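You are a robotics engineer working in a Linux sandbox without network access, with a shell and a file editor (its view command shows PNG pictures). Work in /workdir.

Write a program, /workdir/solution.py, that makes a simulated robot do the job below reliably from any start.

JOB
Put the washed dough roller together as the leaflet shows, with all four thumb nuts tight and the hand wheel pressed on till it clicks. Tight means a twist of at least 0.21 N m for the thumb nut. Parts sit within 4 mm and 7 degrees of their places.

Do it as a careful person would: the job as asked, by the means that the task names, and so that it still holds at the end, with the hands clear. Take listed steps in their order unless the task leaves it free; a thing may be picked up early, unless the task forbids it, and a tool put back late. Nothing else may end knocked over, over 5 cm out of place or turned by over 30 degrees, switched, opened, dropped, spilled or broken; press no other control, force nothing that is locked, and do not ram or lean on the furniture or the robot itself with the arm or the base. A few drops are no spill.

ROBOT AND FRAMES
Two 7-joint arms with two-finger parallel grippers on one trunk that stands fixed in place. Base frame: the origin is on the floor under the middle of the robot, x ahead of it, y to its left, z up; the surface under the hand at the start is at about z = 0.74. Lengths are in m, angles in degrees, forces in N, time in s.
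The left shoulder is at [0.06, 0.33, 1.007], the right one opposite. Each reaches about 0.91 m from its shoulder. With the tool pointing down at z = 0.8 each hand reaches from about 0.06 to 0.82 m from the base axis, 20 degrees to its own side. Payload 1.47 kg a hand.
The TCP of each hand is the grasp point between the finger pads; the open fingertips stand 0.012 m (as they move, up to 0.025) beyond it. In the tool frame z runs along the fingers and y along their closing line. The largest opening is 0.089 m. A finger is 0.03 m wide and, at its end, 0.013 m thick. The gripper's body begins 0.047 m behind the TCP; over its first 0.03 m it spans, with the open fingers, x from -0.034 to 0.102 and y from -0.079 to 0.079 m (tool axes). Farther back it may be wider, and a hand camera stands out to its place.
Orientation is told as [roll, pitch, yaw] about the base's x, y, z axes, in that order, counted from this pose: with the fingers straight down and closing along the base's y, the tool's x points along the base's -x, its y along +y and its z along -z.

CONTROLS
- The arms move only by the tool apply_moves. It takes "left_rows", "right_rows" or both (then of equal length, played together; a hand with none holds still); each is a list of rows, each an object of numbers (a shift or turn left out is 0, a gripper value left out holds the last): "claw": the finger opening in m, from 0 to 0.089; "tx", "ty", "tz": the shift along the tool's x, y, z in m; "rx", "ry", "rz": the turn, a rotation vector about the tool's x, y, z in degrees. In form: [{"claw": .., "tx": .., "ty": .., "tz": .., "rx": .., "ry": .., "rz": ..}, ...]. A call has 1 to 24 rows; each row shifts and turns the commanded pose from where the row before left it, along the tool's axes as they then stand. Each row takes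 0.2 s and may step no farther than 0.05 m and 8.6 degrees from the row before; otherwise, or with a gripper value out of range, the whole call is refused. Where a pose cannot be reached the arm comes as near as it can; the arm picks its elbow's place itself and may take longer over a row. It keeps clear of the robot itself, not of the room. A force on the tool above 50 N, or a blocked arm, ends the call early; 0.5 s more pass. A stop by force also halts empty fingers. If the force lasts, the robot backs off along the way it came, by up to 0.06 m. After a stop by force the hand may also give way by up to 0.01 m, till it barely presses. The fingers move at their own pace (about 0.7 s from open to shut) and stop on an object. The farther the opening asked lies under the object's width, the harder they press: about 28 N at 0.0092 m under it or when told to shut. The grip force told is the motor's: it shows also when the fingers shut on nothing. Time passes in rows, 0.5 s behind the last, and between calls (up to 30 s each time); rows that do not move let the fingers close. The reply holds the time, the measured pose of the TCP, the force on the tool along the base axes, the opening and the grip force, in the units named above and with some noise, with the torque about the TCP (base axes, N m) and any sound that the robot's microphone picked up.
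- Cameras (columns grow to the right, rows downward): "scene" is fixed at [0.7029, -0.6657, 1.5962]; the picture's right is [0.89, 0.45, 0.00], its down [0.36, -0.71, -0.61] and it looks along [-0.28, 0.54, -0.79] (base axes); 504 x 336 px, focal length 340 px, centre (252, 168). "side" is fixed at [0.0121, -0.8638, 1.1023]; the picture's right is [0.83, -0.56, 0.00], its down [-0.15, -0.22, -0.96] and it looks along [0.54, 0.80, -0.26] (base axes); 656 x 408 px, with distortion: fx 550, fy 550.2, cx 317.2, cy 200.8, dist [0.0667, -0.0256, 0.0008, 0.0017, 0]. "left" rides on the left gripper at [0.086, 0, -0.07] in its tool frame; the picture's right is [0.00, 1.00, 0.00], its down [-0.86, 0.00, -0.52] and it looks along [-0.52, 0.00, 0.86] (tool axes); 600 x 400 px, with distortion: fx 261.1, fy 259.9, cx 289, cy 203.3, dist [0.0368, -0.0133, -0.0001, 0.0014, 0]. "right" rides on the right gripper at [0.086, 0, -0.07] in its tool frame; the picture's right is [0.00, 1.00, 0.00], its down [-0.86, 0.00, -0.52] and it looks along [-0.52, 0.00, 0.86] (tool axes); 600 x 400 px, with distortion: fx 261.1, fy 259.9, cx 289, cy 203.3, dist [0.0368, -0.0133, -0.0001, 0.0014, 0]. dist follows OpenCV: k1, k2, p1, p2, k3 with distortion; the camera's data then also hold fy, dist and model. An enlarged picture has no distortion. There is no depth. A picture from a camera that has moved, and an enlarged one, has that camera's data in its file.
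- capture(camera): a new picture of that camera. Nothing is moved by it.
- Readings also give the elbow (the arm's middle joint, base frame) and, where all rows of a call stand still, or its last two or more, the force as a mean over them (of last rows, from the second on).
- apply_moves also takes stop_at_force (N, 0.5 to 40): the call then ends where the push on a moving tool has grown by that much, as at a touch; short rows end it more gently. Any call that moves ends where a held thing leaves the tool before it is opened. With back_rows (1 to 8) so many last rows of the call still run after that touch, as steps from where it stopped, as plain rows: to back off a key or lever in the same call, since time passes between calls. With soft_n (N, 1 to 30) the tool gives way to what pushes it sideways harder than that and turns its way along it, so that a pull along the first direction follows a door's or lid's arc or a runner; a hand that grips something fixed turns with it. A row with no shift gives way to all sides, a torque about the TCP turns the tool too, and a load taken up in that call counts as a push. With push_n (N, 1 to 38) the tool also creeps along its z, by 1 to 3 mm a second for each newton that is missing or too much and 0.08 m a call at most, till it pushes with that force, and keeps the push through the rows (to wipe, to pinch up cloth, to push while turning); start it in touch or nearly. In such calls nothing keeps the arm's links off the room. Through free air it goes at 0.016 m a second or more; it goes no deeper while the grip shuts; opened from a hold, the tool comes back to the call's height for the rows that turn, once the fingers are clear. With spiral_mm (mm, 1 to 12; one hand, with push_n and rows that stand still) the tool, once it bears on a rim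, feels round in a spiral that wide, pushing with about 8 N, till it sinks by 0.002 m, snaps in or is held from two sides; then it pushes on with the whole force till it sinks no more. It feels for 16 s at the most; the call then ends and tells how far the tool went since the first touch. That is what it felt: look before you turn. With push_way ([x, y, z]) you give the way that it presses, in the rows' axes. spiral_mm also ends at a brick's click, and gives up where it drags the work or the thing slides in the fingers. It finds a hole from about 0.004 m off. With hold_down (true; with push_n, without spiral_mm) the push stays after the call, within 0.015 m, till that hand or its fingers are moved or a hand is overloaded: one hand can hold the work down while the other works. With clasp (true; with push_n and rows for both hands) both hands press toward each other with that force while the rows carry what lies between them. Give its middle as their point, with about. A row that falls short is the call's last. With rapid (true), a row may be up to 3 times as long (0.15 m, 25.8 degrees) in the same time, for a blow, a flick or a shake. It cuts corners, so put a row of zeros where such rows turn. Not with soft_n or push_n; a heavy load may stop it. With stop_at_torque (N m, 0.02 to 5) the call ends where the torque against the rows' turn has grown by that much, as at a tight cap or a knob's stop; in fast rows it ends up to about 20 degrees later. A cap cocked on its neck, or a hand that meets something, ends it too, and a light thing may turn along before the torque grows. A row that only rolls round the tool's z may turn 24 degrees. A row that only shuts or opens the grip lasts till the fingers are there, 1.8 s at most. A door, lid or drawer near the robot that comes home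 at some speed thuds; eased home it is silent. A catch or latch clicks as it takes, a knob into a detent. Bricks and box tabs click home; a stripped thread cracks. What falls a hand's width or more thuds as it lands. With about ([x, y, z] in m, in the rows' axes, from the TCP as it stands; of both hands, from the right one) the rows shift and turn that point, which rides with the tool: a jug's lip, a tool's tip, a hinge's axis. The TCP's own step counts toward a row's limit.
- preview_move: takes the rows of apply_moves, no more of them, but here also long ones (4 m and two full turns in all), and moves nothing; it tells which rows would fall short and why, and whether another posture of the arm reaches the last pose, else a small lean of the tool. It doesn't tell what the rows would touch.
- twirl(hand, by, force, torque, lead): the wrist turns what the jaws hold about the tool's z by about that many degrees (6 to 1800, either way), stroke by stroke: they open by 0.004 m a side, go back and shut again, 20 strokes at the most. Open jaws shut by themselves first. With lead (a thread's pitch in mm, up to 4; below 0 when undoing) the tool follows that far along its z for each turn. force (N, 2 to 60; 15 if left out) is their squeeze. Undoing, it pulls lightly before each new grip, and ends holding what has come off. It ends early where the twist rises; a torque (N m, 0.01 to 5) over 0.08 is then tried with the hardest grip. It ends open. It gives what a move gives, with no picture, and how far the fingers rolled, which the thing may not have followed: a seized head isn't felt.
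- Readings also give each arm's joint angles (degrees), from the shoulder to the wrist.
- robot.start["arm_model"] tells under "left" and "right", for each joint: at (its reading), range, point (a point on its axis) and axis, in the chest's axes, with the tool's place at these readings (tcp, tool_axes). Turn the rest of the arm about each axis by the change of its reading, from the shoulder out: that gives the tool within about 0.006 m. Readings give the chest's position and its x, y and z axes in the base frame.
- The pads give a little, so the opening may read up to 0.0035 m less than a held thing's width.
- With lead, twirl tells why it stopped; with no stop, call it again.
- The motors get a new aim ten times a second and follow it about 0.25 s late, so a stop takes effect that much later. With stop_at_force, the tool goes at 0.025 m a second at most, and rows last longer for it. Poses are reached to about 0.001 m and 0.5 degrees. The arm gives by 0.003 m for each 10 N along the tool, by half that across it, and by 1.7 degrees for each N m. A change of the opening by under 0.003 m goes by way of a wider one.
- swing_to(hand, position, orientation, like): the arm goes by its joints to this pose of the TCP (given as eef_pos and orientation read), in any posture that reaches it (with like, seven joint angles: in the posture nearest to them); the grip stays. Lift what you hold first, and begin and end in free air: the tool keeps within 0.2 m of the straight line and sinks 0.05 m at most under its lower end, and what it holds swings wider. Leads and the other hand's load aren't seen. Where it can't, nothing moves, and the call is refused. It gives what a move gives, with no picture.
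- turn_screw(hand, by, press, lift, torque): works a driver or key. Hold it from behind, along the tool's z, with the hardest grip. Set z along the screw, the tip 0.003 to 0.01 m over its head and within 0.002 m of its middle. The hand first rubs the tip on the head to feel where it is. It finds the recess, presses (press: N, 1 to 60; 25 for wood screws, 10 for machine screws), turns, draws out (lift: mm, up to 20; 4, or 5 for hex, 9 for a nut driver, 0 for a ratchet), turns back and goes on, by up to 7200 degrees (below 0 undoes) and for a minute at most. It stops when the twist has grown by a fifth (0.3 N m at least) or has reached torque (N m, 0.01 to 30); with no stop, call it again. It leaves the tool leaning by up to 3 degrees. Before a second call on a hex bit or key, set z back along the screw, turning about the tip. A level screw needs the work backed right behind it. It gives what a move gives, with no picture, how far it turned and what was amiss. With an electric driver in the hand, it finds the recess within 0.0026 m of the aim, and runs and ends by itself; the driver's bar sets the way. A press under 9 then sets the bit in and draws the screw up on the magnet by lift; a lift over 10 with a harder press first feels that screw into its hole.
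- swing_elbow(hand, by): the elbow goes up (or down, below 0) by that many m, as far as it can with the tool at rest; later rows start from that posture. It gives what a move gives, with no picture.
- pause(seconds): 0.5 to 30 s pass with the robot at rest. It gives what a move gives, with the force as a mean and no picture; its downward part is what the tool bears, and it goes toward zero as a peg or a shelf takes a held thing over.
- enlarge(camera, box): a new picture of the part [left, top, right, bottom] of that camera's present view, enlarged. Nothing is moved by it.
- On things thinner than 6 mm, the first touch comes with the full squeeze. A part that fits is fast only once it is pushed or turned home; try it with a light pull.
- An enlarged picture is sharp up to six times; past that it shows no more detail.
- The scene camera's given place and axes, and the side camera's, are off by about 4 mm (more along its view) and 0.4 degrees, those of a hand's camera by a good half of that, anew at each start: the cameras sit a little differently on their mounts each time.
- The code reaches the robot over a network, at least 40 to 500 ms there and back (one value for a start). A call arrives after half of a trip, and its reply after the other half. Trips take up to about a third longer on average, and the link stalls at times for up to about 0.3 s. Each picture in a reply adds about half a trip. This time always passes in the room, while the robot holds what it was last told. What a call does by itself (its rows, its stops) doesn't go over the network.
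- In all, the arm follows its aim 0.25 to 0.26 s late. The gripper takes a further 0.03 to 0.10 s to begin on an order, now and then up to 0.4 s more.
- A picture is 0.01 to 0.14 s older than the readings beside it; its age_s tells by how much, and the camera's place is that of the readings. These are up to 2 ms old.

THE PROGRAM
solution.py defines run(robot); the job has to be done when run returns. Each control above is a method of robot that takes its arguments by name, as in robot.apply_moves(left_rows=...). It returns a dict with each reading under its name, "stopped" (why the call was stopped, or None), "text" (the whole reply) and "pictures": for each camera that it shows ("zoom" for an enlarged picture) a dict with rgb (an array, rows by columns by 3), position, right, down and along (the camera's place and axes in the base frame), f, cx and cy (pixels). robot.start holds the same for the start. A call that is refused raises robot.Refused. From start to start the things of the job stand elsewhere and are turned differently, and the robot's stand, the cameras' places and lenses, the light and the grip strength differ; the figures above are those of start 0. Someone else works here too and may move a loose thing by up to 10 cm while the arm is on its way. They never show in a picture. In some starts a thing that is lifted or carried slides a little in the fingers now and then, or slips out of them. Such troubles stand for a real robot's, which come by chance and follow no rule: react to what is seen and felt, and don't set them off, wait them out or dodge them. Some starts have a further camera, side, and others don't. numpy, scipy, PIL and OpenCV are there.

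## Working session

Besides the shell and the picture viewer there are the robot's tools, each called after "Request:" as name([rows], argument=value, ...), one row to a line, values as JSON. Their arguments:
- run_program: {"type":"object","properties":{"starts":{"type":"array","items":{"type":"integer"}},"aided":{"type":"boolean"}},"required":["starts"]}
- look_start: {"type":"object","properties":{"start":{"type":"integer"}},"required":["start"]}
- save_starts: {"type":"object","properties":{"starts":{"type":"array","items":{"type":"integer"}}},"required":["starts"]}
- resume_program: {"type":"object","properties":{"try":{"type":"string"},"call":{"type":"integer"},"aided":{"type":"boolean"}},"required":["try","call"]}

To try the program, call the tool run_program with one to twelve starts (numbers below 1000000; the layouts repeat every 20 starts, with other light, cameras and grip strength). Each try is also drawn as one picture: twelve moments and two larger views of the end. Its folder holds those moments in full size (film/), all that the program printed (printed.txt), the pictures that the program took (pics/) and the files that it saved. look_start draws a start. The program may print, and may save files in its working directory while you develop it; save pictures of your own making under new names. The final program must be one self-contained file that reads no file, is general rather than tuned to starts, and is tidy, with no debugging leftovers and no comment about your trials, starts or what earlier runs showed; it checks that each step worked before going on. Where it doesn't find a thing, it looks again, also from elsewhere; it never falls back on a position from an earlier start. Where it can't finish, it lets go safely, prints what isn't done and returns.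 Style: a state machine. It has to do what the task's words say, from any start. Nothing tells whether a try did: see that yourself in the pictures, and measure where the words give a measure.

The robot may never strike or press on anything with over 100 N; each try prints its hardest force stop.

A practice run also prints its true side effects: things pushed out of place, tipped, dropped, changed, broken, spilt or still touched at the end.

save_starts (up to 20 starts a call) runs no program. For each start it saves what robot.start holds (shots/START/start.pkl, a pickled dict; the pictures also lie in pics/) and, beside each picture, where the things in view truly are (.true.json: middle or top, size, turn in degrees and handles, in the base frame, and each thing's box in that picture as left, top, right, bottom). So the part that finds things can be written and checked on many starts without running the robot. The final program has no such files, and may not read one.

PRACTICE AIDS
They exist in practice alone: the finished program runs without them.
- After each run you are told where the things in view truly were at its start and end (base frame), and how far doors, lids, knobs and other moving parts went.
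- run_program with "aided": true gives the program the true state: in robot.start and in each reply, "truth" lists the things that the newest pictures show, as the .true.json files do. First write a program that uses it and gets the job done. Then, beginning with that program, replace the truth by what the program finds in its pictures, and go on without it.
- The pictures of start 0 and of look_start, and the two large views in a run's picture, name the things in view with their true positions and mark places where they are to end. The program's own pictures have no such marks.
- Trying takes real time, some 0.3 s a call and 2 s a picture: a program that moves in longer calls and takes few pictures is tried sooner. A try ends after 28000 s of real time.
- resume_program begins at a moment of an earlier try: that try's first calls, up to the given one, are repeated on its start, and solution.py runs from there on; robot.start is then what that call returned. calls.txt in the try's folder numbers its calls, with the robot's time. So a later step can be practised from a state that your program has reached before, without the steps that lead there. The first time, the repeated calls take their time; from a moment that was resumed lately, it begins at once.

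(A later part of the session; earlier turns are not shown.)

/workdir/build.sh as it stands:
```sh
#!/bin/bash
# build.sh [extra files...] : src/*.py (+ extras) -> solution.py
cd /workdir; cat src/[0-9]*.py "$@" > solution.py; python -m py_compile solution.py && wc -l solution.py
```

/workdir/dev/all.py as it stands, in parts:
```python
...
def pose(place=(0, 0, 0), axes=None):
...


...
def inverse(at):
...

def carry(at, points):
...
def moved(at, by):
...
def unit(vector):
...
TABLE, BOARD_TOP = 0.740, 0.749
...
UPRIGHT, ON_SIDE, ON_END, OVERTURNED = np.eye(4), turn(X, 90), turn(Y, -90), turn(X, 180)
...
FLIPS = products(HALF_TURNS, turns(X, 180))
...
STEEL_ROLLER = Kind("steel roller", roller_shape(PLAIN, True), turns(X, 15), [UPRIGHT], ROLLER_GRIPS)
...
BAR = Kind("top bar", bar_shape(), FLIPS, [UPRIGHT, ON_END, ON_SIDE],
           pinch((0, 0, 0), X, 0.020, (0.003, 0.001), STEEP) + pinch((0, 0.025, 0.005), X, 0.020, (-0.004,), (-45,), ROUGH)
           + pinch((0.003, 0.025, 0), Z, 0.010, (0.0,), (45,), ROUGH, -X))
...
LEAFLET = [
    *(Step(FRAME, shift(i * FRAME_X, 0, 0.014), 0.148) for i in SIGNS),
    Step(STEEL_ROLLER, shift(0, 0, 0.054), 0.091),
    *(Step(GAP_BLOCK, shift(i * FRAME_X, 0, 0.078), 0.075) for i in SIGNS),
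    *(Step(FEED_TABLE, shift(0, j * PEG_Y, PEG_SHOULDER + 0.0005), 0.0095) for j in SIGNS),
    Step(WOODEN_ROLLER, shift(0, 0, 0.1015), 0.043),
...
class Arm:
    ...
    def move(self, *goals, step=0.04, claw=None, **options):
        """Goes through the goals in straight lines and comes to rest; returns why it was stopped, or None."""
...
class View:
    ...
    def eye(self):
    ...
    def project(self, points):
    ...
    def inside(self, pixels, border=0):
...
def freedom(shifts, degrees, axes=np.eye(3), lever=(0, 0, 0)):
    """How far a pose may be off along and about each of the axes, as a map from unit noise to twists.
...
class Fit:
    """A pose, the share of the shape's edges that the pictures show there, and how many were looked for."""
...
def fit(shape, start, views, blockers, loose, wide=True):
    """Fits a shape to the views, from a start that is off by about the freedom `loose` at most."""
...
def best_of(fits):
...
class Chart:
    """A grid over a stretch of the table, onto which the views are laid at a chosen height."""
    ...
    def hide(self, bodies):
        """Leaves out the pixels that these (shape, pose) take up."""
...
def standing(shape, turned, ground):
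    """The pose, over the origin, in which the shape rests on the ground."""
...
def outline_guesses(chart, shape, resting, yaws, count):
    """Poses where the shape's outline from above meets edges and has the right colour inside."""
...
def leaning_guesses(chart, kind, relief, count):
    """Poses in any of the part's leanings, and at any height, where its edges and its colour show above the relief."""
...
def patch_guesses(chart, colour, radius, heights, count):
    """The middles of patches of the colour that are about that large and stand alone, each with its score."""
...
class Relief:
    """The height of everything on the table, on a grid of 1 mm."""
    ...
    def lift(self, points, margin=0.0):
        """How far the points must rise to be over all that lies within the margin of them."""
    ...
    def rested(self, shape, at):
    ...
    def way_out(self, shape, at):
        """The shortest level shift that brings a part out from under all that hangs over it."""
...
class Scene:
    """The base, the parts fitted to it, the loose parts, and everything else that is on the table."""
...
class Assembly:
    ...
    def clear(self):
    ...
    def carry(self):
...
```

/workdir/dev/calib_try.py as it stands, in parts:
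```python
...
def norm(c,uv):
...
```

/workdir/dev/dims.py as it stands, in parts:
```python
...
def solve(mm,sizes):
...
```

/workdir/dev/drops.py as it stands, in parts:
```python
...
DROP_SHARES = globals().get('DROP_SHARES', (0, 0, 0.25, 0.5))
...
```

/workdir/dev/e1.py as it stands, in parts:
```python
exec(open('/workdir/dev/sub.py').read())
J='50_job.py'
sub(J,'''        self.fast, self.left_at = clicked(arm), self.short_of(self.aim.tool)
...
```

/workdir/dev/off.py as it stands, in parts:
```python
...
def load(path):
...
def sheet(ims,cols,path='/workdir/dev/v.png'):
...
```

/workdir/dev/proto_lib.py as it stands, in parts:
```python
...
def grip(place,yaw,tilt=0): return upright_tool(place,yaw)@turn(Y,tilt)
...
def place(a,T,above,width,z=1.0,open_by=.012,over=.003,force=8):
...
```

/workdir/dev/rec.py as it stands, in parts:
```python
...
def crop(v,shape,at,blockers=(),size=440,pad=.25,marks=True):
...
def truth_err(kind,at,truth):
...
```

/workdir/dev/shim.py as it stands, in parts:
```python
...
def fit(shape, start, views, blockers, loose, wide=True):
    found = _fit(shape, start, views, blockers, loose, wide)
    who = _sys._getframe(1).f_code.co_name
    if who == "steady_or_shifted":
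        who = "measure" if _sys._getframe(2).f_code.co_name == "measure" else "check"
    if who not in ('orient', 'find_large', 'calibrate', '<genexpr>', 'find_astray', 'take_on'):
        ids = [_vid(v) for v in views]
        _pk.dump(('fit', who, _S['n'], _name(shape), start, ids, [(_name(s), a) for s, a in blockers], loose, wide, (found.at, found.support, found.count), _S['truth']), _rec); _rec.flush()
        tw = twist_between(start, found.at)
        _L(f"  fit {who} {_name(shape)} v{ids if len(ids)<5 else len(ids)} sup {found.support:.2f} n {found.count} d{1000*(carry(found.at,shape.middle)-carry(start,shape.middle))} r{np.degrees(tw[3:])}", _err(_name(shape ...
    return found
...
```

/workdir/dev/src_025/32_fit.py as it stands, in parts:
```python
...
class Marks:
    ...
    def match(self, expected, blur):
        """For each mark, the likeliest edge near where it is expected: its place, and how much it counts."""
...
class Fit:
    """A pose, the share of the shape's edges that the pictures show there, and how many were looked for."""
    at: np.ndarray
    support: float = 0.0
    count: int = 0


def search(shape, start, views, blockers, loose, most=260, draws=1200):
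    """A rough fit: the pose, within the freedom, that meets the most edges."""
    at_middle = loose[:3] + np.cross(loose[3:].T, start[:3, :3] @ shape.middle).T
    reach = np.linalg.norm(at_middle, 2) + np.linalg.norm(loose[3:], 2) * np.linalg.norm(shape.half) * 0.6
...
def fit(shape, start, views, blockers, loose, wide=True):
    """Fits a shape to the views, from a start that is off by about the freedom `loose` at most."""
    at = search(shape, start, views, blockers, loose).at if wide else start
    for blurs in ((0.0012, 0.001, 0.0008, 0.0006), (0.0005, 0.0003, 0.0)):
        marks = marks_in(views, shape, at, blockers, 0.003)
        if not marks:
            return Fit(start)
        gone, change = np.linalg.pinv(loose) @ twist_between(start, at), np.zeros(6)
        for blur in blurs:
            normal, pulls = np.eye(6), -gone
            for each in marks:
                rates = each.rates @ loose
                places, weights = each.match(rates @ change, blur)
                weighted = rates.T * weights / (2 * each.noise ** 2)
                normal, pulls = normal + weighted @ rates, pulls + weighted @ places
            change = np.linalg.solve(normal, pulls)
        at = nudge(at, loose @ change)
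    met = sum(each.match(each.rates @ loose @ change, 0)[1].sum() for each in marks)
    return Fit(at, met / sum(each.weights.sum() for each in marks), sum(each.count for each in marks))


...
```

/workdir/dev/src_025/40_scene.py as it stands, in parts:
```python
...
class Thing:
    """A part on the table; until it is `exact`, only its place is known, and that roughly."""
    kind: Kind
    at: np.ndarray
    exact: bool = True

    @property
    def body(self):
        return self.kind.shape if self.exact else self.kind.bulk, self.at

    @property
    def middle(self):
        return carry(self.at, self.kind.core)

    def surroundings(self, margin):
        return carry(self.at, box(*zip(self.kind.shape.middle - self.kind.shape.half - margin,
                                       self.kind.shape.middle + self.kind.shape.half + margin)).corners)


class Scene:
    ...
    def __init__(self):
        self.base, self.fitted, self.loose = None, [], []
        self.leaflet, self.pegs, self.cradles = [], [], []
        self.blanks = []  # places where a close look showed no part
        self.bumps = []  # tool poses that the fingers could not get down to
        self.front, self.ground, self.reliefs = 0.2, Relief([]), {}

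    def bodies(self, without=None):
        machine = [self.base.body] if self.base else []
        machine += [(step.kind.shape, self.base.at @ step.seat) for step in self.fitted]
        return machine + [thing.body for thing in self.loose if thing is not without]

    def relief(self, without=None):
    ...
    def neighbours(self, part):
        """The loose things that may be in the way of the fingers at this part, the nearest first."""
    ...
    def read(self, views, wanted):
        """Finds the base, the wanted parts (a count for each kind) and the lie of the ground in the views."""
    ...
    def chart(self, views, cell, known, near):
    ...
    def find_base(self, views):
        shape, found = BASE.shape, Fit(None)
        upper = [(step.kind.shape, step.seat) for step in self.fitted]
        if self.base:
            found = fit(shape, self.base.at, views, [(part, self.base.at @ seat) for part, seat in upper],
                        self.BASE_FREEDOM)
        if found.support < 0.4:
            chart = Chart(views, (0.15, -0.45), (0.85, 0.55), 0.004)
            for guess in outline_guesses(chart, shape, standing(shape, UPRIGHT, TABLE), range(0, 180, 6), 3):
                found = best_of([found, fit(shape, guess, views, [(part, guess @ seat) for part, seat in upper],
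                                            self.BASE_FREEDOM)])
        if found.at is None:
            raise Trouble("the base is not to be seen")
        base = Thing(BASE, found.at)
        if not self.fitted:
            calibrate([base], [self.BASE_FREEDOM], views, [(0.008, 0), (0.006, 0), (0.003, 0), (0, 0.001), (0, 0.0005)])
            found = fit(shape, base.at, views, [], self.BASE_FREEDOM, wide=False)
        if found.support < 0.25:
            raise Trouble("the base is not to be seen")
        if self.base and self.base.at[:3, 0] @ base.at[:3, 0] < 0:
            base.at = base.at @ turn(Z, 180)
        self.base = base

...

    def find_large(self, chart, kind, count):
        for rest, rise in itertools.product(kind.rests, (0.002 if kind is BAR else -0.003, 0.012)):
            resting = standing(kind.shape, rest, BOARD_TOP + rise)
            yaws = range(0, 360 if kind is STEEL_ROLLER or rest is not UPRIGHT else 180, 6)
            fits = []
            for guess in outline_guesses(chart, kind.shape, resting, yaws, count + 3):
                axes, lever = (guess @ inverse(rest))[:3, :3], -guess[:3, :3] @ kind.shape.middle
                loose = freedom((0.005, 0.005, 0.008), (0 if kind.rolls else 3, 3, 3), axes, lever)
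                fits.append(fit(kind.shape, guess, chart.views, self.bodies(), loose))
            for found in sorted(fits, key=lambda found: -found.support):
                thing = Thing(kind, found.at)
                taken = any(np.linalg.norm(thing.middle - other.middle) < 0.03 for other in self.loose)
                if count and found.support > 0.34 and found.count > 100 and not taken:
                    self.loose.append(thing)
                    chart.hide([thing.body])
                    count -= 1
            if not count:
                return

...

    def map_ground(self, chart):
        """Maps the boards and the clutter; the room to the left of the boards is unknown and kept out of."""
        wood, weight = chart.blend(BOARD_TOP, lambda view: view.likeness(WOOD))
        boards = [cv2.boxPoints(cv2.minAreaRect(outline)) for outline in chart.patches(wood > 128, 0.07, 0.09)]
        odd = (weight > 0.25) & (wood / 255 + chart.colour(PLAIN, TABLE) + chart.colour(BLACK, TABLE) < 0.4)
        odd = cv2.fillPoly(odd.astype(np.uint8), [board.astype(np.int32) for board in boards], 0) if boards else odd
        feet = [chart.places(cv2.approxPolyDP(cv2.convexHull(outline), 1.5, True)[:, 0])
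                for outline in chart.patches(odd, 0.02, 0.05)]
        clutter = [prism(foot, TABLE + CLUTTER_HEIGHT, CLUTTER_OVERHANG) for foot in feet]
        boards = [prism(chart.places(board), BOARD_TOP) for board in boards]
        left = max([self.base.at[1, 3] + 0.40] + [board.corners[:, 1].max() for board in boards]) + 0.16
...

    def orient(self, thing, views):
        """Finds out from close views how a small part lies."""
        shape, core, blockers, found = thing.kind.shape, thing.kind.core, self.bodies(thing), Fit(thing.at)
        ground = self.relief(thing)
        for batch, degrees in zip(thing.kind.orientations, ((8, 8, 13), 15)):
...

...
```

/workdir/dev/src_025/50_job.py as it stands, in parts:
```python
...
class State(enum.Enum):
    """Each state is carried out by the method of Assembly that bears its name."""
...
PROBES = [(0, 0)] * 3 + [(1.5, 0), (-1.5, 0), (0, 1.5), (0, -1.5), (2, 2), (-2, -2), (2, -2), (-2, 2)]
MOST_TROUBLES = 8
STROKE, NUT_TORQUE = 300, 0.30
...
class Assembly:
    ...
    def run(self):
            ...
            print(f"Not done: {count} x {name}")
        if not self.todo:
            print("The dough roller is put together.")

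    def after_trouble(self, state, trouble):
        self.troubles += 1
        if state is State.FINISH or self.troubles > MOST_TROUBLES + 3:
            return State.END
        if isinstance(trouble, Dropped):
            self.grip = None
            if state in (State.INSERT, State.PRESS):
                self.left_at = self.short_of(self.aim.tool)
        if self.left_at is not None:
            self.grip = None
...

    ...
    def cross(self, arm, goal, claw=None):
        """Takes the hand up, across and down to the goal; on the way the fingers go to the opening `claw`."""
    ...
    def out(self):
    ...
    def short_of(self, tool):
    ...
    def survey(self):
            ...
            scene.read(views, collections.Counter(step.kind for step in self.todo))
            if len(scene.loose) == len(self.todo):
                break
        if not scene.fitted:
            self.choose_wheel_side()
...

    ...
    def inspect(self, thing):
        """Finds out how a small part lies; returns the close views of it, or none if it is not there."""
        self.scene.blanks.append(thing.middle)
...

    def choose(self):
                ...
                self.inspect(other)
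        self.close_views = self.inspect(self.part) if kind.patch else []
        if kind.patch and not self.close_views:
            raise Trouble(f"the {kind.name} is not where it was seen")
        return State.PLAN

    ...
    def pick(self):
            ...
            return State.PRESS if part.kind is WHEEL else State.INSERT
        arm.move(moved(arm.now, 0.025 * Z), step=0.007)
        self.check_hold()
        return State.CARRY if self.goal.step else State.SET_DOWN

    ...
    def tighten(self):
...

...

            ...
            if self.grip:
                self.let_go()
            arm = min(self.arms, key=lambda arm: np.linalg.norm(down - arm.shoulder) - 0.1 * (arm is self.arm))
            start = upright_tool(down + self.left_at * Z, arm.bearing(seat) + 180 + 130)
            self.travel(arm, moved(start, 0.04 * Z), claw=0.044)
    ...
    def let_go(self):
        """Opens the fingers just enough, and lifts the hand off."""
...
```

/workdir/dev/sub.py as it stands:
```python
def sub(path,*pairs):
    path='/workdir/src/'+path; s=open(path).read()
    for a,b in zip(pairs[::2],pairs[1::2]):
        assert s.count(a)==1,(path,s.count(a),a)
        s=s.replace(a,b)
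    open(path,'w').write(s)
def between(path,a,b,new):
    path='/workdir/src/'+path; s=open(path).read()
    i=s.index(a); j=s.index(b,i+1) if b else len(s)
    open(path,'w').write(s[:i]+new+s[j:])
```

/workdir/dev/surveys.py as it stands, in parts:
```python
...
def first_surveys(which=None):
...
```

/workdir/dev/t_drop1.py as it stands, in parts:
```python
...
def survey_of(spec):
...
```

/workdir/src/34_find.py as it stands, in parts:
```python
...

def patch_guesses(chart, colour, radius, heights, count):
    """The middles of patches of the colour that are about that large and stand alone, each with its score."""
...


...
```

```bash
cd /workdir; for k in "steel roller" "wooden roller" "side frame" "feed table" "top bar"; do for w in pick check; do echo -n "$k $w: "; grep -h "fit $w $k" runs/02[1-4]*/log.txt | sed 's/.*sup \([0-9.]*\).*/\1/' | sort -n | awk '{a[NR]=$1} END {print NR, a[1],a[2],a[3],a[int(NR*.1)+1],a[int(NR*.25)+1],a[int(NR/2)+1],a[NR]}'; done; done; cat dev/t_scene2.py
```

```text
steel roller pick: 40 0.49 0.49 0.52 0.54 0.56 0.59 0.67
steel roller check: 14 0.57 0.57 0.61 0.57 0.61 0.64 0.69
wooden roller pick: 36 0.52 0.53 0.55 0.55 0.56 0.62 0.67
wooden roller check: 12 0.58 0.59 0.60 0.59 0.60 0.63 0.72
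side frame pick: 80 0.58 0.58 0.58 0.61 0.67 0.72 0.83
side frame check: 30 0.67 0.68 0.68 0.68 0.69 0.75 0.82
feed table pick: 66 0.56 0.56 0.58 0.60 0.61 0.64 0.71
feed table check: 24 0.68 0.68 0.70 0.70 0.71 0.75 0.77
top bar pick: 56 0.37 0.38 0.59 0.67 0.75 0.80 0.86
top bar check: 24 0.64 0.68 0.70 0.70 0.76 0.80 0.83
exec(open('/workdir/dev/surveys.py').read())
for name,views,truth in first_surveys(sys.argv[1:]):
    s=Scene(); t0=time.time(); wanted=collections.Counter(st.kind for st in LEAFLET)
    s.read(views,wanted)
    miss=wanted-collections.Counter(t.kind for t in s.loose)
    def e(t):
        d=truth_err(t.kind,t.at,truth); return f"{t.kind.name[:2]}{np.linalg.norm(d):.1f}"
    print(name,f'{time.time()-t0:.0f}s','MISSING %s'%{k.name:n for k,n in miss.items()} if miss else '',' '.join(e(t) for t in [s.base]+s.loose),flush=True)
```

```bash
cd /workdir; cat > /tmp/e.py <<'E'
exec(open('/workdir/dev/sub.py').read())
between('40_scene.py','    def find_large','    def map_ground','''    def doubt(self, place):
        return 0.3 * sum(np.linalg.norm((place - blank)[:2]) < 0.015 for blank in self.blanks)

    def take_on(self, kind, guess, views, blockers):
        """Fits a large part, starting from a rough guess; a promising fit is followed up."""
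        fits = [Fit(guess)]
        for degrees in (6, 3):
            at = fits[-1].at
            loose = freedom(0.005, (0 if kind.rolls else degrees, degrees, degrees), at[:3, :3], -at[:3, :3] @ kind.shape.middle)
            fits.append(fit(kind.shape, at, views, blockers, loose))
            if fits[-1].support < 0.15:
                break
        return best_of(fits)

    def large_guesses(self, chart, kind, count):
        """Batches of poses to try, with the support that settles it: lying flat, leaning near a mishap, the best so far."""
        for rest, rise in itertools.product(kind.rests, (0.003, -0.008, 0.014)):
            yaws = range(0, 360 if kind is STEEL_ROLLER or rest is not UPRIGHT else 180, 6)
            yield outline_guesses(chart, kind.shape, standing(kind.shape, rest, BOARD_TOP + rise), yaws, count + 3), 0.5
        if self.mishap:
            near = Chart(chart.views, self.mishap.middle[:2] - 0.17, self.mishap.middle[:2] + 0.17, 0.004)
            yield leaning_guesses(near, kind, self.relief(), 24), 0.5
        yield [], -np.inf

    def find_large(self, chart, kind, count):
        def promise(found):
            return found.support - self.doubt(carry(found.at, kind.core))

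        fits = []
        for guesses, enough in self.large_guesses(chart, kind, count):
            fits += [self.take_on(kind, guess, chart.views, self.bodies()) for guess in guesses]
            for found in sorted(fits, key=promise, reverse=True):
                thing = Thing(kind, found.at, exact=found.support > 0.38)
                taken = any(np.linalg.norm(thing.middle - other.middle) < 0.03 for other in self.loose)
                if count and promise(found) > enough and found.support > 0.26 and found.count > 100 and not taken:
                    self.loose.append(thing)
                    chart.hide([thing.body])
                    count -= 1
            if not count:
                return

    def find_small(self, chart, kind, count):
        """Takes the best patches on the ground; after a mishap with such a part, also those on the machine."""
        colour, core, height = kind.shape.solids[0].colour, kind.core, kind.shape.half[2]
        on_ground = patch_guesses(chart, colour, kind.patch, np.array([TABLE, BOARD_TOP]) + 1.2 * height, count + 4)
        guesses = [(self.ground.rested(kind.shape, pose(place - core)), score) for place, score in on_ground
                   if self.ground.lift(place[None]) < 0.01]
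        if self.mishap and self.mishap.kind is kind:
            alike = [(shape, at) for shape, at in self.bodies() if shape.solids[0].colour == colour]
            near = Chart(chart.views, self.base.at[:2, 3] - 0.17, self.base.at[:2, 3] + 0.17, chart.cell,
                         alike + [thing.body for thing in self.loose])
            guesses += [(pose(place - core), score) for place, score
                        in patch_guesses(near, colour, kind.patch, TABLE + height + np.arange(0, 0.17, 0.004), 3)]
        for at, _ in sorted(guesses, key=lambda guess: self.doubt(carry(guess[0], core)) - guess[1]):
            thing = Thing(kind, at, exact=False)
            if count and all(np.linalg.norm((thing.middle - other.middle)[:2]) > kind.patch for other in self.loose
                             if other.kind is kind):
                self.loose.append(thing)
                chart.hide([thing.body])
                count -= 1

''')
sub('40_scene.py','''        return self.kind.shape if self.exact else self.kind.bulk, self.at''','''        return self.kind.bulk if self.kind.patch and not self.exact else self.kind.shape, self.at''',
'''    """A part on the table; until it is `exact`, only its place is known, and that roughly."""''','''    """A part on the table; until it is `exact`, it is only roughly known and needs a close look."""''',
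'''        self.bumps = []  # tool poses that the fingers could not get down to
''','''        self.bumps = []  # tool poses that the fingers could not get down to
        self.mishap = None  # the part that last went astray, where it was last known to be
''',
'''        """Finds out from close views how a small part lies."""
        shape, core, blockers, found = thing.kind.shape, thing.kind.core, self.bodies(thing), Fit(thing.at)
''','''        """Finds out from close views how a part lies."""
        shape, core, blockers, found = thing.kind.shape, thing.kind.core, self.bodies(thing), Fit(thing.at)
        if not thing.kind.patch:
            pivot = pose(shape.solids[0].middle)
            return best_of(self.take_on(thing.kind, thing.at @ pivot @ flip @ inverse(pivot), views, blockers) for flip in FLIPS)
''')
E
python /tmp/e.py; cat > dev/t_drop3.py <<'E'
__name__='x'; exec(open('/workdir/dev/t_drop1.py').read())
CASES=[('60:1','feed table',(.5,.1)),('60:3','top bar',(.43,.09)),('60:5','steel roller',(.40,-.01)),('62:5','side frame',(.53,-.09)),('64:2','top bar',(.44,.13)),('64:4','wooden roller',(.42,.13)),
 ('77:2','top bar',(.49,.21)),('77:4','steel roller',(.46,.09)),('78:3','steel roller',(.37,.32)),('77:5','side frame',(.55,-.05)),('78:4','side frame',(.5,-.09)),('61:5','side frame',(.56,-.09))]
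for spec,kn,p in CASES:
    if sys.argv[1:] and spec not in sys.argv[1:]: continue
    s,views,wanted,truth,was=survey_of(spec); s.mishap=Thing(KINDS[kn],pose((p[0]+.03,p[1]-.03,.9))); t0=time.time(); s.read(views,wanted)
    miss=wanted-collections.Counter(t.kind for t in s.loose)
    def e(t): return f"{t.kind.name[:5]}{'' if t.exact else '?'} {np.linalg.norm(truth_err(t.kind,t.at,truth)):.0f}"
    print(spec,kn,f'{time.time()-t0:.0f}s','MISSING %s'%{k.name:n for k,n in miss.items()} if miss else '',', '.join(e(t) for t in s.loose if not t.kind.patch),flush=True)
E
(python dev/t_scene2.py > /tmp/scene2.txt 2>&1 &) ; python dev/t_drop3.py
```

```text
60:1 feed table 83s  side  1, side ? 1, steel? 4, feed  1, feed  1, woode? 2, top b 5, top b 3
60:3 top bar 37s  side  1, side  1, steel 2, feed  1, feed  1, woode 2, top b 1, top b 2
60:5 steel roller 47s  side  0, side  0, steel 1, feed  1, feed  1, woode 2, top b 1, top b 1
62:5 side frame 76s  side  1, side ? 13, steel? nan, feed  1, feed  1, woode 1, top b 1, top b 1
64:2 top bar 13s  side  0, side  1, steel 2, feed  1, feed  1, woode 2, top b 1, top b 1
64:4 wooden roller 87s MISSING {'steel roller': 1} side  1, side  0, feed  1, feed  2, woode 2, top b 2, top b? nan
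77:2 top bar 10s  side  0, side  1, steel 1, feed  1, feed  1, woode 1, top b 1, top b 1
77:4 steel roller 24s  side  0, side  0, steel 21, feed  1, feed  1, woode 1, top b 1, top b 1
78:3 steel roller 25s  side  1, side  0, steel 1, feed  1, feed  1, woode 2, top b 2, top b 1
77:5 side frame 35s  side  0, side  1, steel? nan, feed  1, feed  1, woode 1, top b 1, top b 1
78:4 side frame 69s  side  1, side  1, steel 1, feed  1, feed  1, woode 2, top b 1, top b 2
61:5 side frame 29s  side  0, side  1, steel 2, feed  1, feed  1, woode 2, top b 2, top b 2
```

```bash
cd /workdir; cat > /tmp/e.py <<'E'
exec(open('/workdir/dev/sub.py').read())
sub('40_scene.py','''            pivot = pose(shape.solids[0].middle)
            return best_of(self.take_on(thing.kind, thing.at @ pivot @ flip @ inverse(pivot), views, blockers) for flip in FLIPS)
''','''            return best_of(take_on(thing.kind, thing.at @ pose(pivot) @ flip @ pose(-pivot), views, blockers)
                           for pivot in (core, shape.solids[0].middle) for flip in FLIPS)
''','self.take_on(kind, guess','take_on(kind, guess',
'''        machine = [self.base.body] if self.base else []
        machine += [(step.kind.shape, self.base.at @ step.seat) for step in self.fitted]
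        return machine + [thing.body for thing in self.loose if thing is not without]
''','''        machine = [self.base.body, *self.fitted_bodies(self.base.at)] if self.base else []
        return machine + [thing.body for thing in self.loose if thing is not without]

    def fitted_bodies(self, base_at):
        return [(step.kind.shape, base_at @ step.seat) for step in self.fitted]
''','''        upper = [(step.kind.shape, step.seat) for step in self.fitted]
        if self.base:
            found = fit(shape, self.base.at, views, [(part, self.base.at @ seat) for part, seat in upper],
                        self.BASE_FREEDOM)
''','''        if self.base:
            found = fit(shape, self.base.at, views, self.fitted_bodies(self.base.at), self.BASE_FREEDOM)
''','''                found = best_of([found, fit(shape, guess, views, [(part, guess @ seat) for part, seat in upper],
                                            self.BASE_FREEDOM)])
''','''                found = best_of([found, fit(shape, guess, views, self.fitted_bodies(guess), self.BASE_FREEDOM)])
''')
between('40_scene.py','    def take_on','    def large_guesses','')
sub('34_find.py','def patch_guesses','''def take_on(kind, guess, views, blockers):
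    """Fits a large part, starting from a rough guess; a promising fit is followed up."""
    fits = [Fit(guess)]
    for degrees in (6, 3):
        at = fits[-1].at
        loose = freedom(0.005, (0 if kind.rolls else degrees, degrees, degrees), at[:3, :3], -at[:3, :3] @ kind.shape.middle)
        fits.append(fit(kind.shape, at, views, blockers, loose))
        if fits[-1].support < 0.15:
            break
    return best_of(fits)


def patch_guesses''')
sub('50_job.py','MOST_TROUBLES = 8','MOST_TROUBLES = 10  # for one part; setting it down to change the grip counts as one',
'''            self.grip = None
            if state in (State.INSERT, State.PRESS):
                self.left_at = self.short_of(self.aim.tool)
''','''            self.part.at, self.grip = self.arm.now @ inverse(self.grip.at), None
            offset = self.part.at[:3, 3] - self.goal.at[:3, 3]
            if self.goal.step and np.linalg.norm(np.cross(offset, self.out())) < 0.03:
                self.left_at = min(offset @ self.out(), self.goal.step.entry)
        if isinstance(trouble, Dropped) or state in (State.PICK, State.CHECK):
            self.scene.mishap = self.part
''','''            if len(scene.loose) == len(self.todo):
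                break
''','''            if len(scene.loose) == len(self.todo) and all(thing.exact or thing.kind.patch for thing in scene.loose):
                break
        scene.loose.sort(key=lambda thing: np.linalg.norm(thing.middle - scene.base.middle))
''','''"""Finds out how a small part lies; returns''','''"""Finds out how a part lies; returns''',
'''        if not self.todo:
            return State.FINISH
        kind''','''        if not self.todo or self.troubles > MOST_TROUBLES:
            return State.FINISH
        kind''','''        self.close_views = self.inspect(self.part) if kind.patch else []
        if kind.patch and not self.close_views:
''','''        unsure = kind.patch or self.troubles or not self.part.exact
        self.close_views = self.inspect(self.part) if unsure else []
        if unsure and not self.close_views:
''','''        self.troubles += 1
        for self.part in self.scene.neighbours(self.part) if self.troubles <= MOST_TROUBLES else ():
''','''        for self.part in self.scene.neighbours(self.part):
''','''        arm.move(moved(arm.now, 0.025 * Z), step=0.007)
''','''        aside = Relief(scene.fitted_bodies(scene.base.at)).way_out(shape, part.at)
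        if aside.any():
            arm.move(moved(arm.now, 0.002 * Z), moved(arm.now, 0.002 * Z + aside), step=0.004, stop_at_force=8)
        arm.move(moved(arm.now, 0.025 * Z), step=0.007)
''','''        self.let_go()
        return State.CHOOSE if planned else State.RECOVER''','''        self.let_go()
        self.troubles += planned
        return State.CHOOSE if planned else State.RECOVER''')
E
python /tmp/e.py; sed -i "s/if who not in ('orient'/if who not in ('take_on', 'orient'/" dev/shim.py; sleep 420; cat /tmp/scene2.txt
```

```text
009_start10 23s  ba0.7 si0.6 si0.6 st1.0 fe0.5 fe0.8 wo1.3 to1.9 to1.1 ha14.7 thnan th2.7 thnan th4.3 ga4.7 ga1.8 to6.1 to0.5
009_start11 17s  ba0.6 si0.9 si1.1 st1.5 fe0.4 fe0.7 wo0.8 to0.3 to0.4 ha18.2 thnan thnan th2.7 th2.6 ga0.5 ga1.9 to4.9 to1.3
009_start12 28s  ba0.6 si0.9 si0.7 st1.2 fe0.3 fe0.5 wo1.2 to0.8 tonan ha18.3 thnan th4.9 th4.3 thnan ga1.7 ga1.1 to1.5 to0.6
009_start15 14s  ba0.5 si0.1 si0.3 st1.4 fe0.5 fe1.0 wo1.4 to1.0 to1.0 ha18.2 th1.2 thnan th4.1 thnan ga2.1 ga0.5 to2.1 to2.7
009_start18 19s  ba0.8 si0.5 si0.5 st1.5 fe0.4 fe0.6 wo1.4 to1.5 to0.8 ha19.3 thnan thnan th3.8 th6.9 ga1.6 ga3.6 to1.6 to1.5
009_start19 18s  ba0.3 si0.6 si0.7 st4.8 fe0.3 fe0.5 wo0.6 to0.8 to0.7 ha17.6 thnan th1.3 thnan th3.2 ga0.5 ga0.5 to1.8 to2.8
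009_start4 26s  ba0.4 si0.5 si0.6 st0.7 fe0.5 fe0.8 wo0.8 to1.1 to0.5 ha17.4 thnan th2.6 th2.3 thnan ga0.6 ga2.6 to0.8 to0.6
009_start6 18s  ba0.4 si0.8 si1.1 st1.3 fe0.4 fe0.6 wo1.1 to0.5 to0.7 ha19.7 th3.4 th3.4 thnan thnan ga1.4 ga0.9 to2.5 to1.2
009_start7 17s  ba0.5 si0.5 si0.5 st1.1 fe1.0 fe0.2 wo1.2 to1.0 to0.9 ha18.6 thnan th4.0 thnan th5.8 ga0.6 ga0.9 to0.9 to1.4
009_start8 13s  ba0.4 si0.5 si0.7 st1.1 fe0.4 fe0.4 wo1.2 to1.3 to0.9 ha19.0 th1.9 thnan th1.6 thnan ga1.8 ga8.4 to1.1 to0.5
018_start4 17s  ba0.4 si0.5 si0.7 st0.9 fe0.5 fe0.8 wo1.0 to0.3 to1.2 ha17.4 th2.6 th2.3 thnan thnan ga0.6 ga2.2 to1.5 to0.8
020_start1 11s  ba0.6 si0.5 si0.7 st1.0 fe0.1 fe0.4 wo0.9 to1.0 to0.9 ha17.6 thnan th1.6 thnan th5.5 ga9.0 ga0.7 to2.5 to1.6
020_start19 12s  ba0.5 si0.3 si0.7 st1.1 fe0.5 fe0.6 wo1.3 to1.2 to1.2 ha18.7 th1.4 thnan thnan th4.6 ga0.5 ga1.5 to1.8 to4.3
020_start2 11s  ba0.2 si0.5 si0.6 st0.4 fe0.5 fe0.1 wo1.4 to0.5 to0.8 ha18.7 thnan thnan th5.1 th1.1 ga2.4 ga3.1 to1.5 to4.5
020_start3 16s  ba0.4 si0.9 si1.0 st1.1 fe0.4 fe0.7 wo0.7 to0.7 to0.5 ha18.6 thnan thnan th4.8 th0.9 ga1.6 ga9.4 to2.6 to0.8
021_start25 20s  banan sinan sinan stnan fenan fenan wonan tonan tonan hanan thnan thnan thnan thnan ganan ganan tonan tonan
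021_start26 17s  banan sinan sinan stnan fenan fenan wonan tonan tonan hanan thnan thnan thnan thnan ganan ganan tonan tonan
021_start27 27s  banan sinan sinan stnan fenan fenan wonan tonan tonan hanan thnan thnan thnan thnan ganan ganan tonan tonan
021_start29 30s  banan sinan sinan stnan fenan fenan wonan tonan tonan hanan thnan thnan thnan thnan ganan ganan tonan tonan
021_start31 15s  banan sinan sinan stnan fenan fenan wonan tonan tonan hanan thnan thnan thnan thnan ganan ganan tonan tonan
022_start32 12s  banan sinan sinan stnan fenan fenan wonan tonan tonan hanan thnan thnan thnan thnan ganan ganan tonan tonan
022_start33 26s  banan sinan sinan stnan fenan fenan wonan tonan tonan hanan thnan thnan thnan thnan ganan ganan tonan tonan
022_start34 23s  banan sinan sinan stnan fenan fenan wonan tonan tonan hanan thnan thnan thnan thnan ganan ganan tonan tonan
022_start35 14s  banan sinan sinan stnan fenan fenan wonan tonan tonan hanan thnan thnan thnan thnan ganan ganan tonan tonan
022_start36 14s  banan sinan sinan stnan fenan fenan wonan tonan tonan hanan thnan thnan thnan thnan ganan ganan tonan tonan
022_start48 12s  banan sinan sinan stnan fenan fenan wonan tonan tonan hanan thnan thnan thnan thnan ganan ganan tonan tonan
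023_start30 34s  banan sinan sinan stnan fenan fenan wonan tonan tonan hanan thnan thnan thnan thnan ganan ganan tonan tonan
023_start39 34s  banan sinan sinan stnan fenan fenan wonan tonan tonan hanan thnan thnan thnan thnan ganan ganan tonan tonan
024_start60 20s  ba0.4 si0.7 si1.0 st1.2 fe1.3 fe0.8 wo0.7 to0.8 to1.3 ha17.7 th2.4 th3.7 thnan thnan ga5.7 ga0.9 to1.5 to0.9
024_start61 14s  ba0.7 si0.2 si0.4 st1.4 fe0.6 fe0.6 wo1.3 to0.7 to0.9 ha16.3 thnan th3.5 thnan th5.5 ga9.0 ga0.8 to0.7 to2.2
024_start62 9s  ba0.3 si0.6 si0.6 st0.4 fe0.9 fe0.2 wo1.0 to0.7 to0.6 ha17.7 thnan thnan th1.3 th5.3 ga1.5 ga1.5 to1.5 to1.5
024_start64 14s  ba0.4 si0.6 si0.8 st1.2 fe0.6 fe0.4 wo1.0 to0.9 to0.3 ha18.7 th2.6 th2.4 thnan thnan ga0.6 ga2.2 to0.9 to1.5
024_start77 17s  ba0.4 si0.9 si0.8 st1.4 fe0.6 fe0.3 wo1.2 to1.3 to0.8 ha17.6 th2.6 thnan thnan th9.4 ga0.9 ga0.6 to0.9 to2.0
024_start78 13s  ba0.6 si0.8 si0.7 st1.1 fe0.6 fe0.4 wo0.9 to0.5 to0.4 ha19.3 thnan thnan th3.9 th5.2 ga2.6 ga2.1 to1.6 to2.1
```

```bash
cd /workdir; python - <<'E'
exec(open('/workdir/dev/surveys.py').read())
for name,views,truth in first_surveys(['009_start12']):
    if name!='009_start12': continue
    s=Scene(); s.read(views,collections.Counter(st.kind for st in LEAFLET))
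    print([(t.middle.round(3),t.exact) for t in s.loose if t.kind is BAR],[t['centre'] for t in truth if t['name']=='top bar'])
E
cat > dev/cfgB.py <<'E'

DROP_KINDS = ('side frame', 'steel roller'); STOP_AFTER = 3; DROP_SHARES = (0, 0, 0.2, 0.5)
E
cat > dev/cfgA.py <<'E'

DROP_KINDS = ('gap block', 'feed table', 'top block', 'top bar', 'thumb nut', 'hand wheel'); DROP_SHARES = (0, 0, 0.3, 0.6, 0.9)
E
./build.sh dev/shim.py dev/cfgA.py dev/drops.py
```

```text
[(array([0.61, 0.48, 0.76]), np.True_), (array([ 0.34, -0.51,  0.79]), np.True_)] [[0.615, 0.485, 0.761], [0.615, 0.335, 0.761]]
2295 solution.py
```

```bash
cd /workdir; cat > dev/t_sup.py <<'E'
exec(open('/workdir/dev/surveys.py').read())
_t=take_on; LOG=[]
def take_on(kind,guess,views,bl):
    f=_t(kind,guess,views,bl); LOG.append((kind,guess,f)); return f
for name,views,truth in first_surveys(sys.argv[1:]):
    LOG.clear(); s=Scene(); s.read(views,collections.Counter(st.kind for st in LEAFLET))
    for k,g,f in LOG:
        if k is BAR and f.support>.28: print(name,k.name,(carry(g,k.shape.middle)*1000).round(),'->',(carry(f.at,k.shape.middle)*1000).round(),'up',f.at[2,:3],'sup %.2f'%f.support,f.count,truth_err(k,f.at,truth).round())
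    ims=[]
    for t in s.loose:
        if t.kind is BAR:
            for v in views:
                if v.inside(v.project(t.middle[None]),20)[0]: ims.append(crop(v,BAR.shape,t.at,size=240))
    sheet(ims,6)
E
cat dev/surveys.py; python dev/t_sup.py 009_start12
```

```text
"""all recorded first surveys: yields (name, views, truth) with fresh nominal cameras"""
exec(open('/workdir/dev/rec.py').read())
class Cam:
    def __init__(s,cast,side): s.mount,s.cast,s.side=CAMERA_MOUNT,cast,side
def first_surveys(which=None):
    for path in SURVEY_FILES:
        name=path.split('/')[-2]
        if which and name not in which: continue
        arms,views,truth=load(path); yield name,[a.camera.first for a in arms.values()]+views,truth
    for d in sorted(glob.glob('/workdir/runs/*/rec.pkl')):
        run=d.split('/')[-2]
        if run[:3]<'018' or (which and run not in which): continue
        R=Rec(run); e=[e for e in R.events if e[0]=='survey']
        if not e: continue
        views=[R.view(i) for i in e[0][2]]; cams={}
        for v in views: v.camera=cams.setdefault(v.camera.side,Cam(v.camera.cast,v.camera.side))
        truth={}
        for f in list(R.fits())[:1]:
            for t in f.truth: truth[(t['name'],tuple(t['centre']))]=t
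        del R
        yield run,views,list(truth.values())
def mvec(m):
    m=inverse(CAMERA_MOUNT)@m; return np.r_[m[:3,3]*1000,np.degrees(rotation_vector(m[:3,:3]))]
009_start12 top bar [615. 486. 757.] -> [615. 485. 761.] up [0.08 0.01 1.  ] sup 0.53 1349 [-0.  0.  0.]
009_start12 top bar [615. 336. 757.] -> [615. 335. 761.] up [0.06 0.01 1.  ] sup 0.49 1668 [-0.  0. -0.]
009_start12 top bar [ 496. -375.  757.] -> [ 495. -391.  754.] up [0.27 0.02 0.96] sup 0.30 1296 [nan nan nan]
009_start12 top bar [612. 336. 768.] -> [615. 335. 761.] up [0.06 0.01 1.  ] sup 0.49 1669 [-0.  0. -0.]
009_start12 top bar [ 328. -522.  768.] -> [ 334. -507.  787.] up [-0.51 -0.05  0.86] sup 0.51 817 [nan nan nan]
```

View /workdir/dev/v.png

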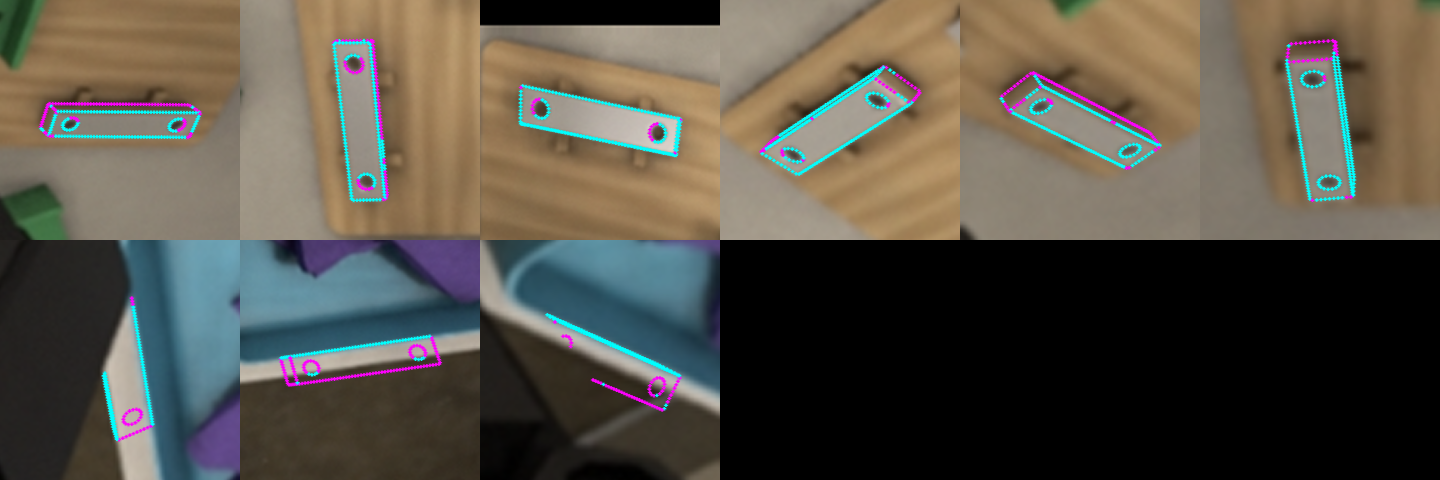

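```bash
cd /workdir; cat > /tmp/e.py <<'E'
exec(open('/workdir/dev/sub.py').read())
sub('32_fit.py','''    """A pose, the share of the shape's edges that the pictures show there, and how many were looked for."""
    at: np.ndarray
    support: float = 0.0
    count: int = 0
''','''    """A pose, the share of the shape's edges that the pictures show there, and how many were looked for.

    `weakest` is that share among the edges that face the way in which the fit is least borne out.
    """
    at: np.ndarray
    support: float = 0.0
    count: int = 0
    weakest: float = 0.0
''','''    met = sum(each.match(each.rates @ loose @ change, 0)[1].sum() for each in marks)
    return Fit(at, met / sum(each.weights.sum() for each in marks), sum(each.count for each in marks))
''','''    met = np.concatenate([each.match(each.rates @ loose @ change, 0)[1] for each in marks])
    weights, ways = np.concatenate([each.weights for each in marks]), unit(np.vstack([each.rates[:, :3] for each in marks]))
    shares = np.linalg.eigvals(np.linalg.solve(ways.T * weights @ ways + np.eye(3), ways.T * met @ ways))
    return Fit(at, met.sum() / weights.sum(), len(met), shares.real.min())
''')
E
python /tmp/e.py; cat > dev/t_sup2.py <<'E'
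__name__='x'; exec(open('/workdir/dev/t_drop1.py').read()); exec(open('/workdir/dev/surveys.py').read())
_t=take_on; LOG=[]; OUT=[]
def take_on(kind,guess,views,bl):
    f=_t(kind,guess,views,bl); LOG.append((kind,f)); return f
def dump(name,truth):
    for k,f in LOG:
        if f.support>.22: OUT.append((name,k.name,f.support,f.weakest,f.count,float(np.linalg.norm(truth_err(k,f.at,truth))),carry(f.at,k.shape.middle)))
    LOG.clear(); pickle.dump(OUT,open('/tmp/sup_%s.pkl'%sys.argv[1],'wb'))
big=collections.Counter(st.kind for st in LEAFLET if not st.kind.patch)
if sys.argv[1]=='first':
    for name,views,truth in first_surveys():
        if truth and name<'021': s=Scene(); s.read(views,big); dump(name,truth)
else:
    for spec,kn,p in [('60:1','feed table',(.5,.1)),('60:3','top bar',(.43,.09)),('60:5','steel roller',(.40,-.01)),('62:5','side frame',(.53,-.09)),('64:2','top bar',(.44,.13)),('64:4','wooden roller',(.42,.13)),('77:4','steel roller',(.46,.09)),('78:3','steel roller',(.37,.32)),('77:5','side frame',(.55,-.05)),('78:4','side frame',(.5,-.09))]:
        s,views,wanted,truth,was=survey_of(spec); s.mishap=Thing(KINDS[kn],pose((p[0]+.03,p[1]-.03,.9))); s.read(views,big); dump(spec,truth)
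E
export OMP_NUM_THREADS=1 OPENBLAS_NUM_THREADS=1; (python dev/t_sup2.py first &  python dev/t_sup2.py later; wait); cat > /tmp/a.py <<'E'
import pickle,numpy as np
O=pickle.load(open('/tmp/sup_first.pkl','rb'))+pickle.load(open('/tmp/sup_later.pkl','rb'))
for k in sorted(set(o[1] for o in O)):
    T={};F=[]
    for o in O:
        if o[1]!=k: continue
        if o[5]<5.5:
            key=(o[0],tuple((o[6][:2]*20).round()))
            if key not in T or o[2]>T[key][2]: T[key]=o
        else: F.append(o)
    print(k); print('  true ',' '.join('%.2f/%.2f'%o[2:4] for o in sorted(T.values(),key=lambda o:o[2]+o[3])[:14]))
    print('  false',' '.join('%.2f/%.2f(%s,%.0f)'%(*o[2:4],o[0][-4:],o[5]) for o in sorted(F,key=lambda o:-o[2]-o[3])[:14]))
E
python /tmp/a.py
```

```text
feed table
  true  0.45/0.35 0.45/0.40 0.48/0.40 0.48/0.43 0.47/0.44 0.52/0.47 0.55/0.44 0.54/0.46 0.52/0.49 0.56/0.46 0.55/0.48 0.53/0.50 0.54/0.50 0.55/0.49
  false 0.43/0.39(60:1,17) 0.43/0.39(60:1,17) 0.41/0.32(60:1,17) 0.37/0.27(60:1,8) 0.36/0.28(60:1,19) 0.32/0.27(62:5,15) 0.33/0.24(64:4,13) 0.29/0.19(62:5,11) 0.33/0.15(77:4,nan) 0.30/0.11(77:5,nan) 0.26/0.12(rt19,nan) 0.27/0.10(art8,nan) 0.26/0.11(rt19,nan) 0.26/0.08(art6,nan)
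side frame
  true  0.37/0.32 0.48/0.40 0.48/0.43 0.49/0.44 0.51/0.43 0.50/0.46 0.52/0.44 0.52/0.45 0.53/0.44 0.53/0.46 0.52/0.47 0.54/0.47 0.53/0.50 0.55/0.48
  false 0.40/0.14(62:5,19) 0.29/0.24(78:4,nan) 0.27/0.23(62:5,13) 0.27/0.23(62:5,12) 0.27/0.22(62:5,12) 0.26/0.20(art3,nan) 0.25/0.21(62:5,14) 0.29/0.17(60:1,nan) 0.25/0.18(62:5,13) 0.34/0.08(60:1,nan) 0.36/0.05(60:5,21) 0.34/0.07(60:1,nan) 0.31/0.10(62:5,19) 0.31/0.10(77:4,nan)
steel roller
  true  0.30/0.06 0.35/0.09 0.30/0.17 0.40/0.28 0.40/0.29 0.41/0.31 0.46/0.28 0.47/0.30 0.47/0.31 0.48/0.31 0.50/0.31 0.48/0.34 0.52/0.31 0.50/0.34
  false 0.44/0.33(77:4,21) 0.33/0.21(60:1,8) 0.33/0.21(60:1,8) 0.36/0.07(art3,6) 0.32/0.09(60:5,24) 0.28/0.11(78:3,7) 0.33/0.06(64:2,nan) 0.30/0.07(60:1,12) 0.28/0.07(78:4,nan) 0.25/0.09(78:3,21) 0.27/0.06(60:3,nan) 0.26/0.05(77:4,nan) 0.25/0.06(60:5,nan) 0.27/0.04(62:5,nan)
top bar
  true  0.42/0.31 0.48/0.31 0.42/0.38 0.43/0.37 0.50/0.41 0.49/0.42 0.52/0.40 0.47/0.45 0.49/0.43 0.52/0.40 0.53/0.40 0.54/0.44 0.54/0.46 0.55/0.45
  false 0.37/0.22(rt10,9) 0.34/0.23(60:3,14) 0.51/0.02(rt12,nan) 0.39/0.13(77:4,nan) 0.31/0.17(60:1,10) 0.37/0.11(60:1,nan) 0.45/0.02(60:3,nan) 0.36/0.11(60:1,nan) 0.37/0.09(64:4,nan) 0.30/0.16(64:4,nan) 0.36/0.09(77:4,nan) 0.29/0.15(60:1,nan) 0.42/0.02(60:3,nan) 0.39/0.04(art4,nan)
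wooden roller
  true  0.32/0.30 0.40/0.31 0.44/0.34 0.43/0.36 0.46/0.35 0.48/0.33 0.44/0.37 0.45/0.37 0.44/0.39 0.44/0.39 0.48/0.37 0.45/0.41 0.46/0.40 0.50/0.37
  false 0.31/0.18(60:1,8) 0.23/0.07(78:3,19) 0.23/0.07(64:4,27) 0.22/0.07(60:5,27) 0.23/0.06(64:4,28) 0.26/0.02(60:3,nan) 0.23/0.04(64:4,24) 0.25/0.02(64:4,18) 0.23/0.04(60:3,nan)
```

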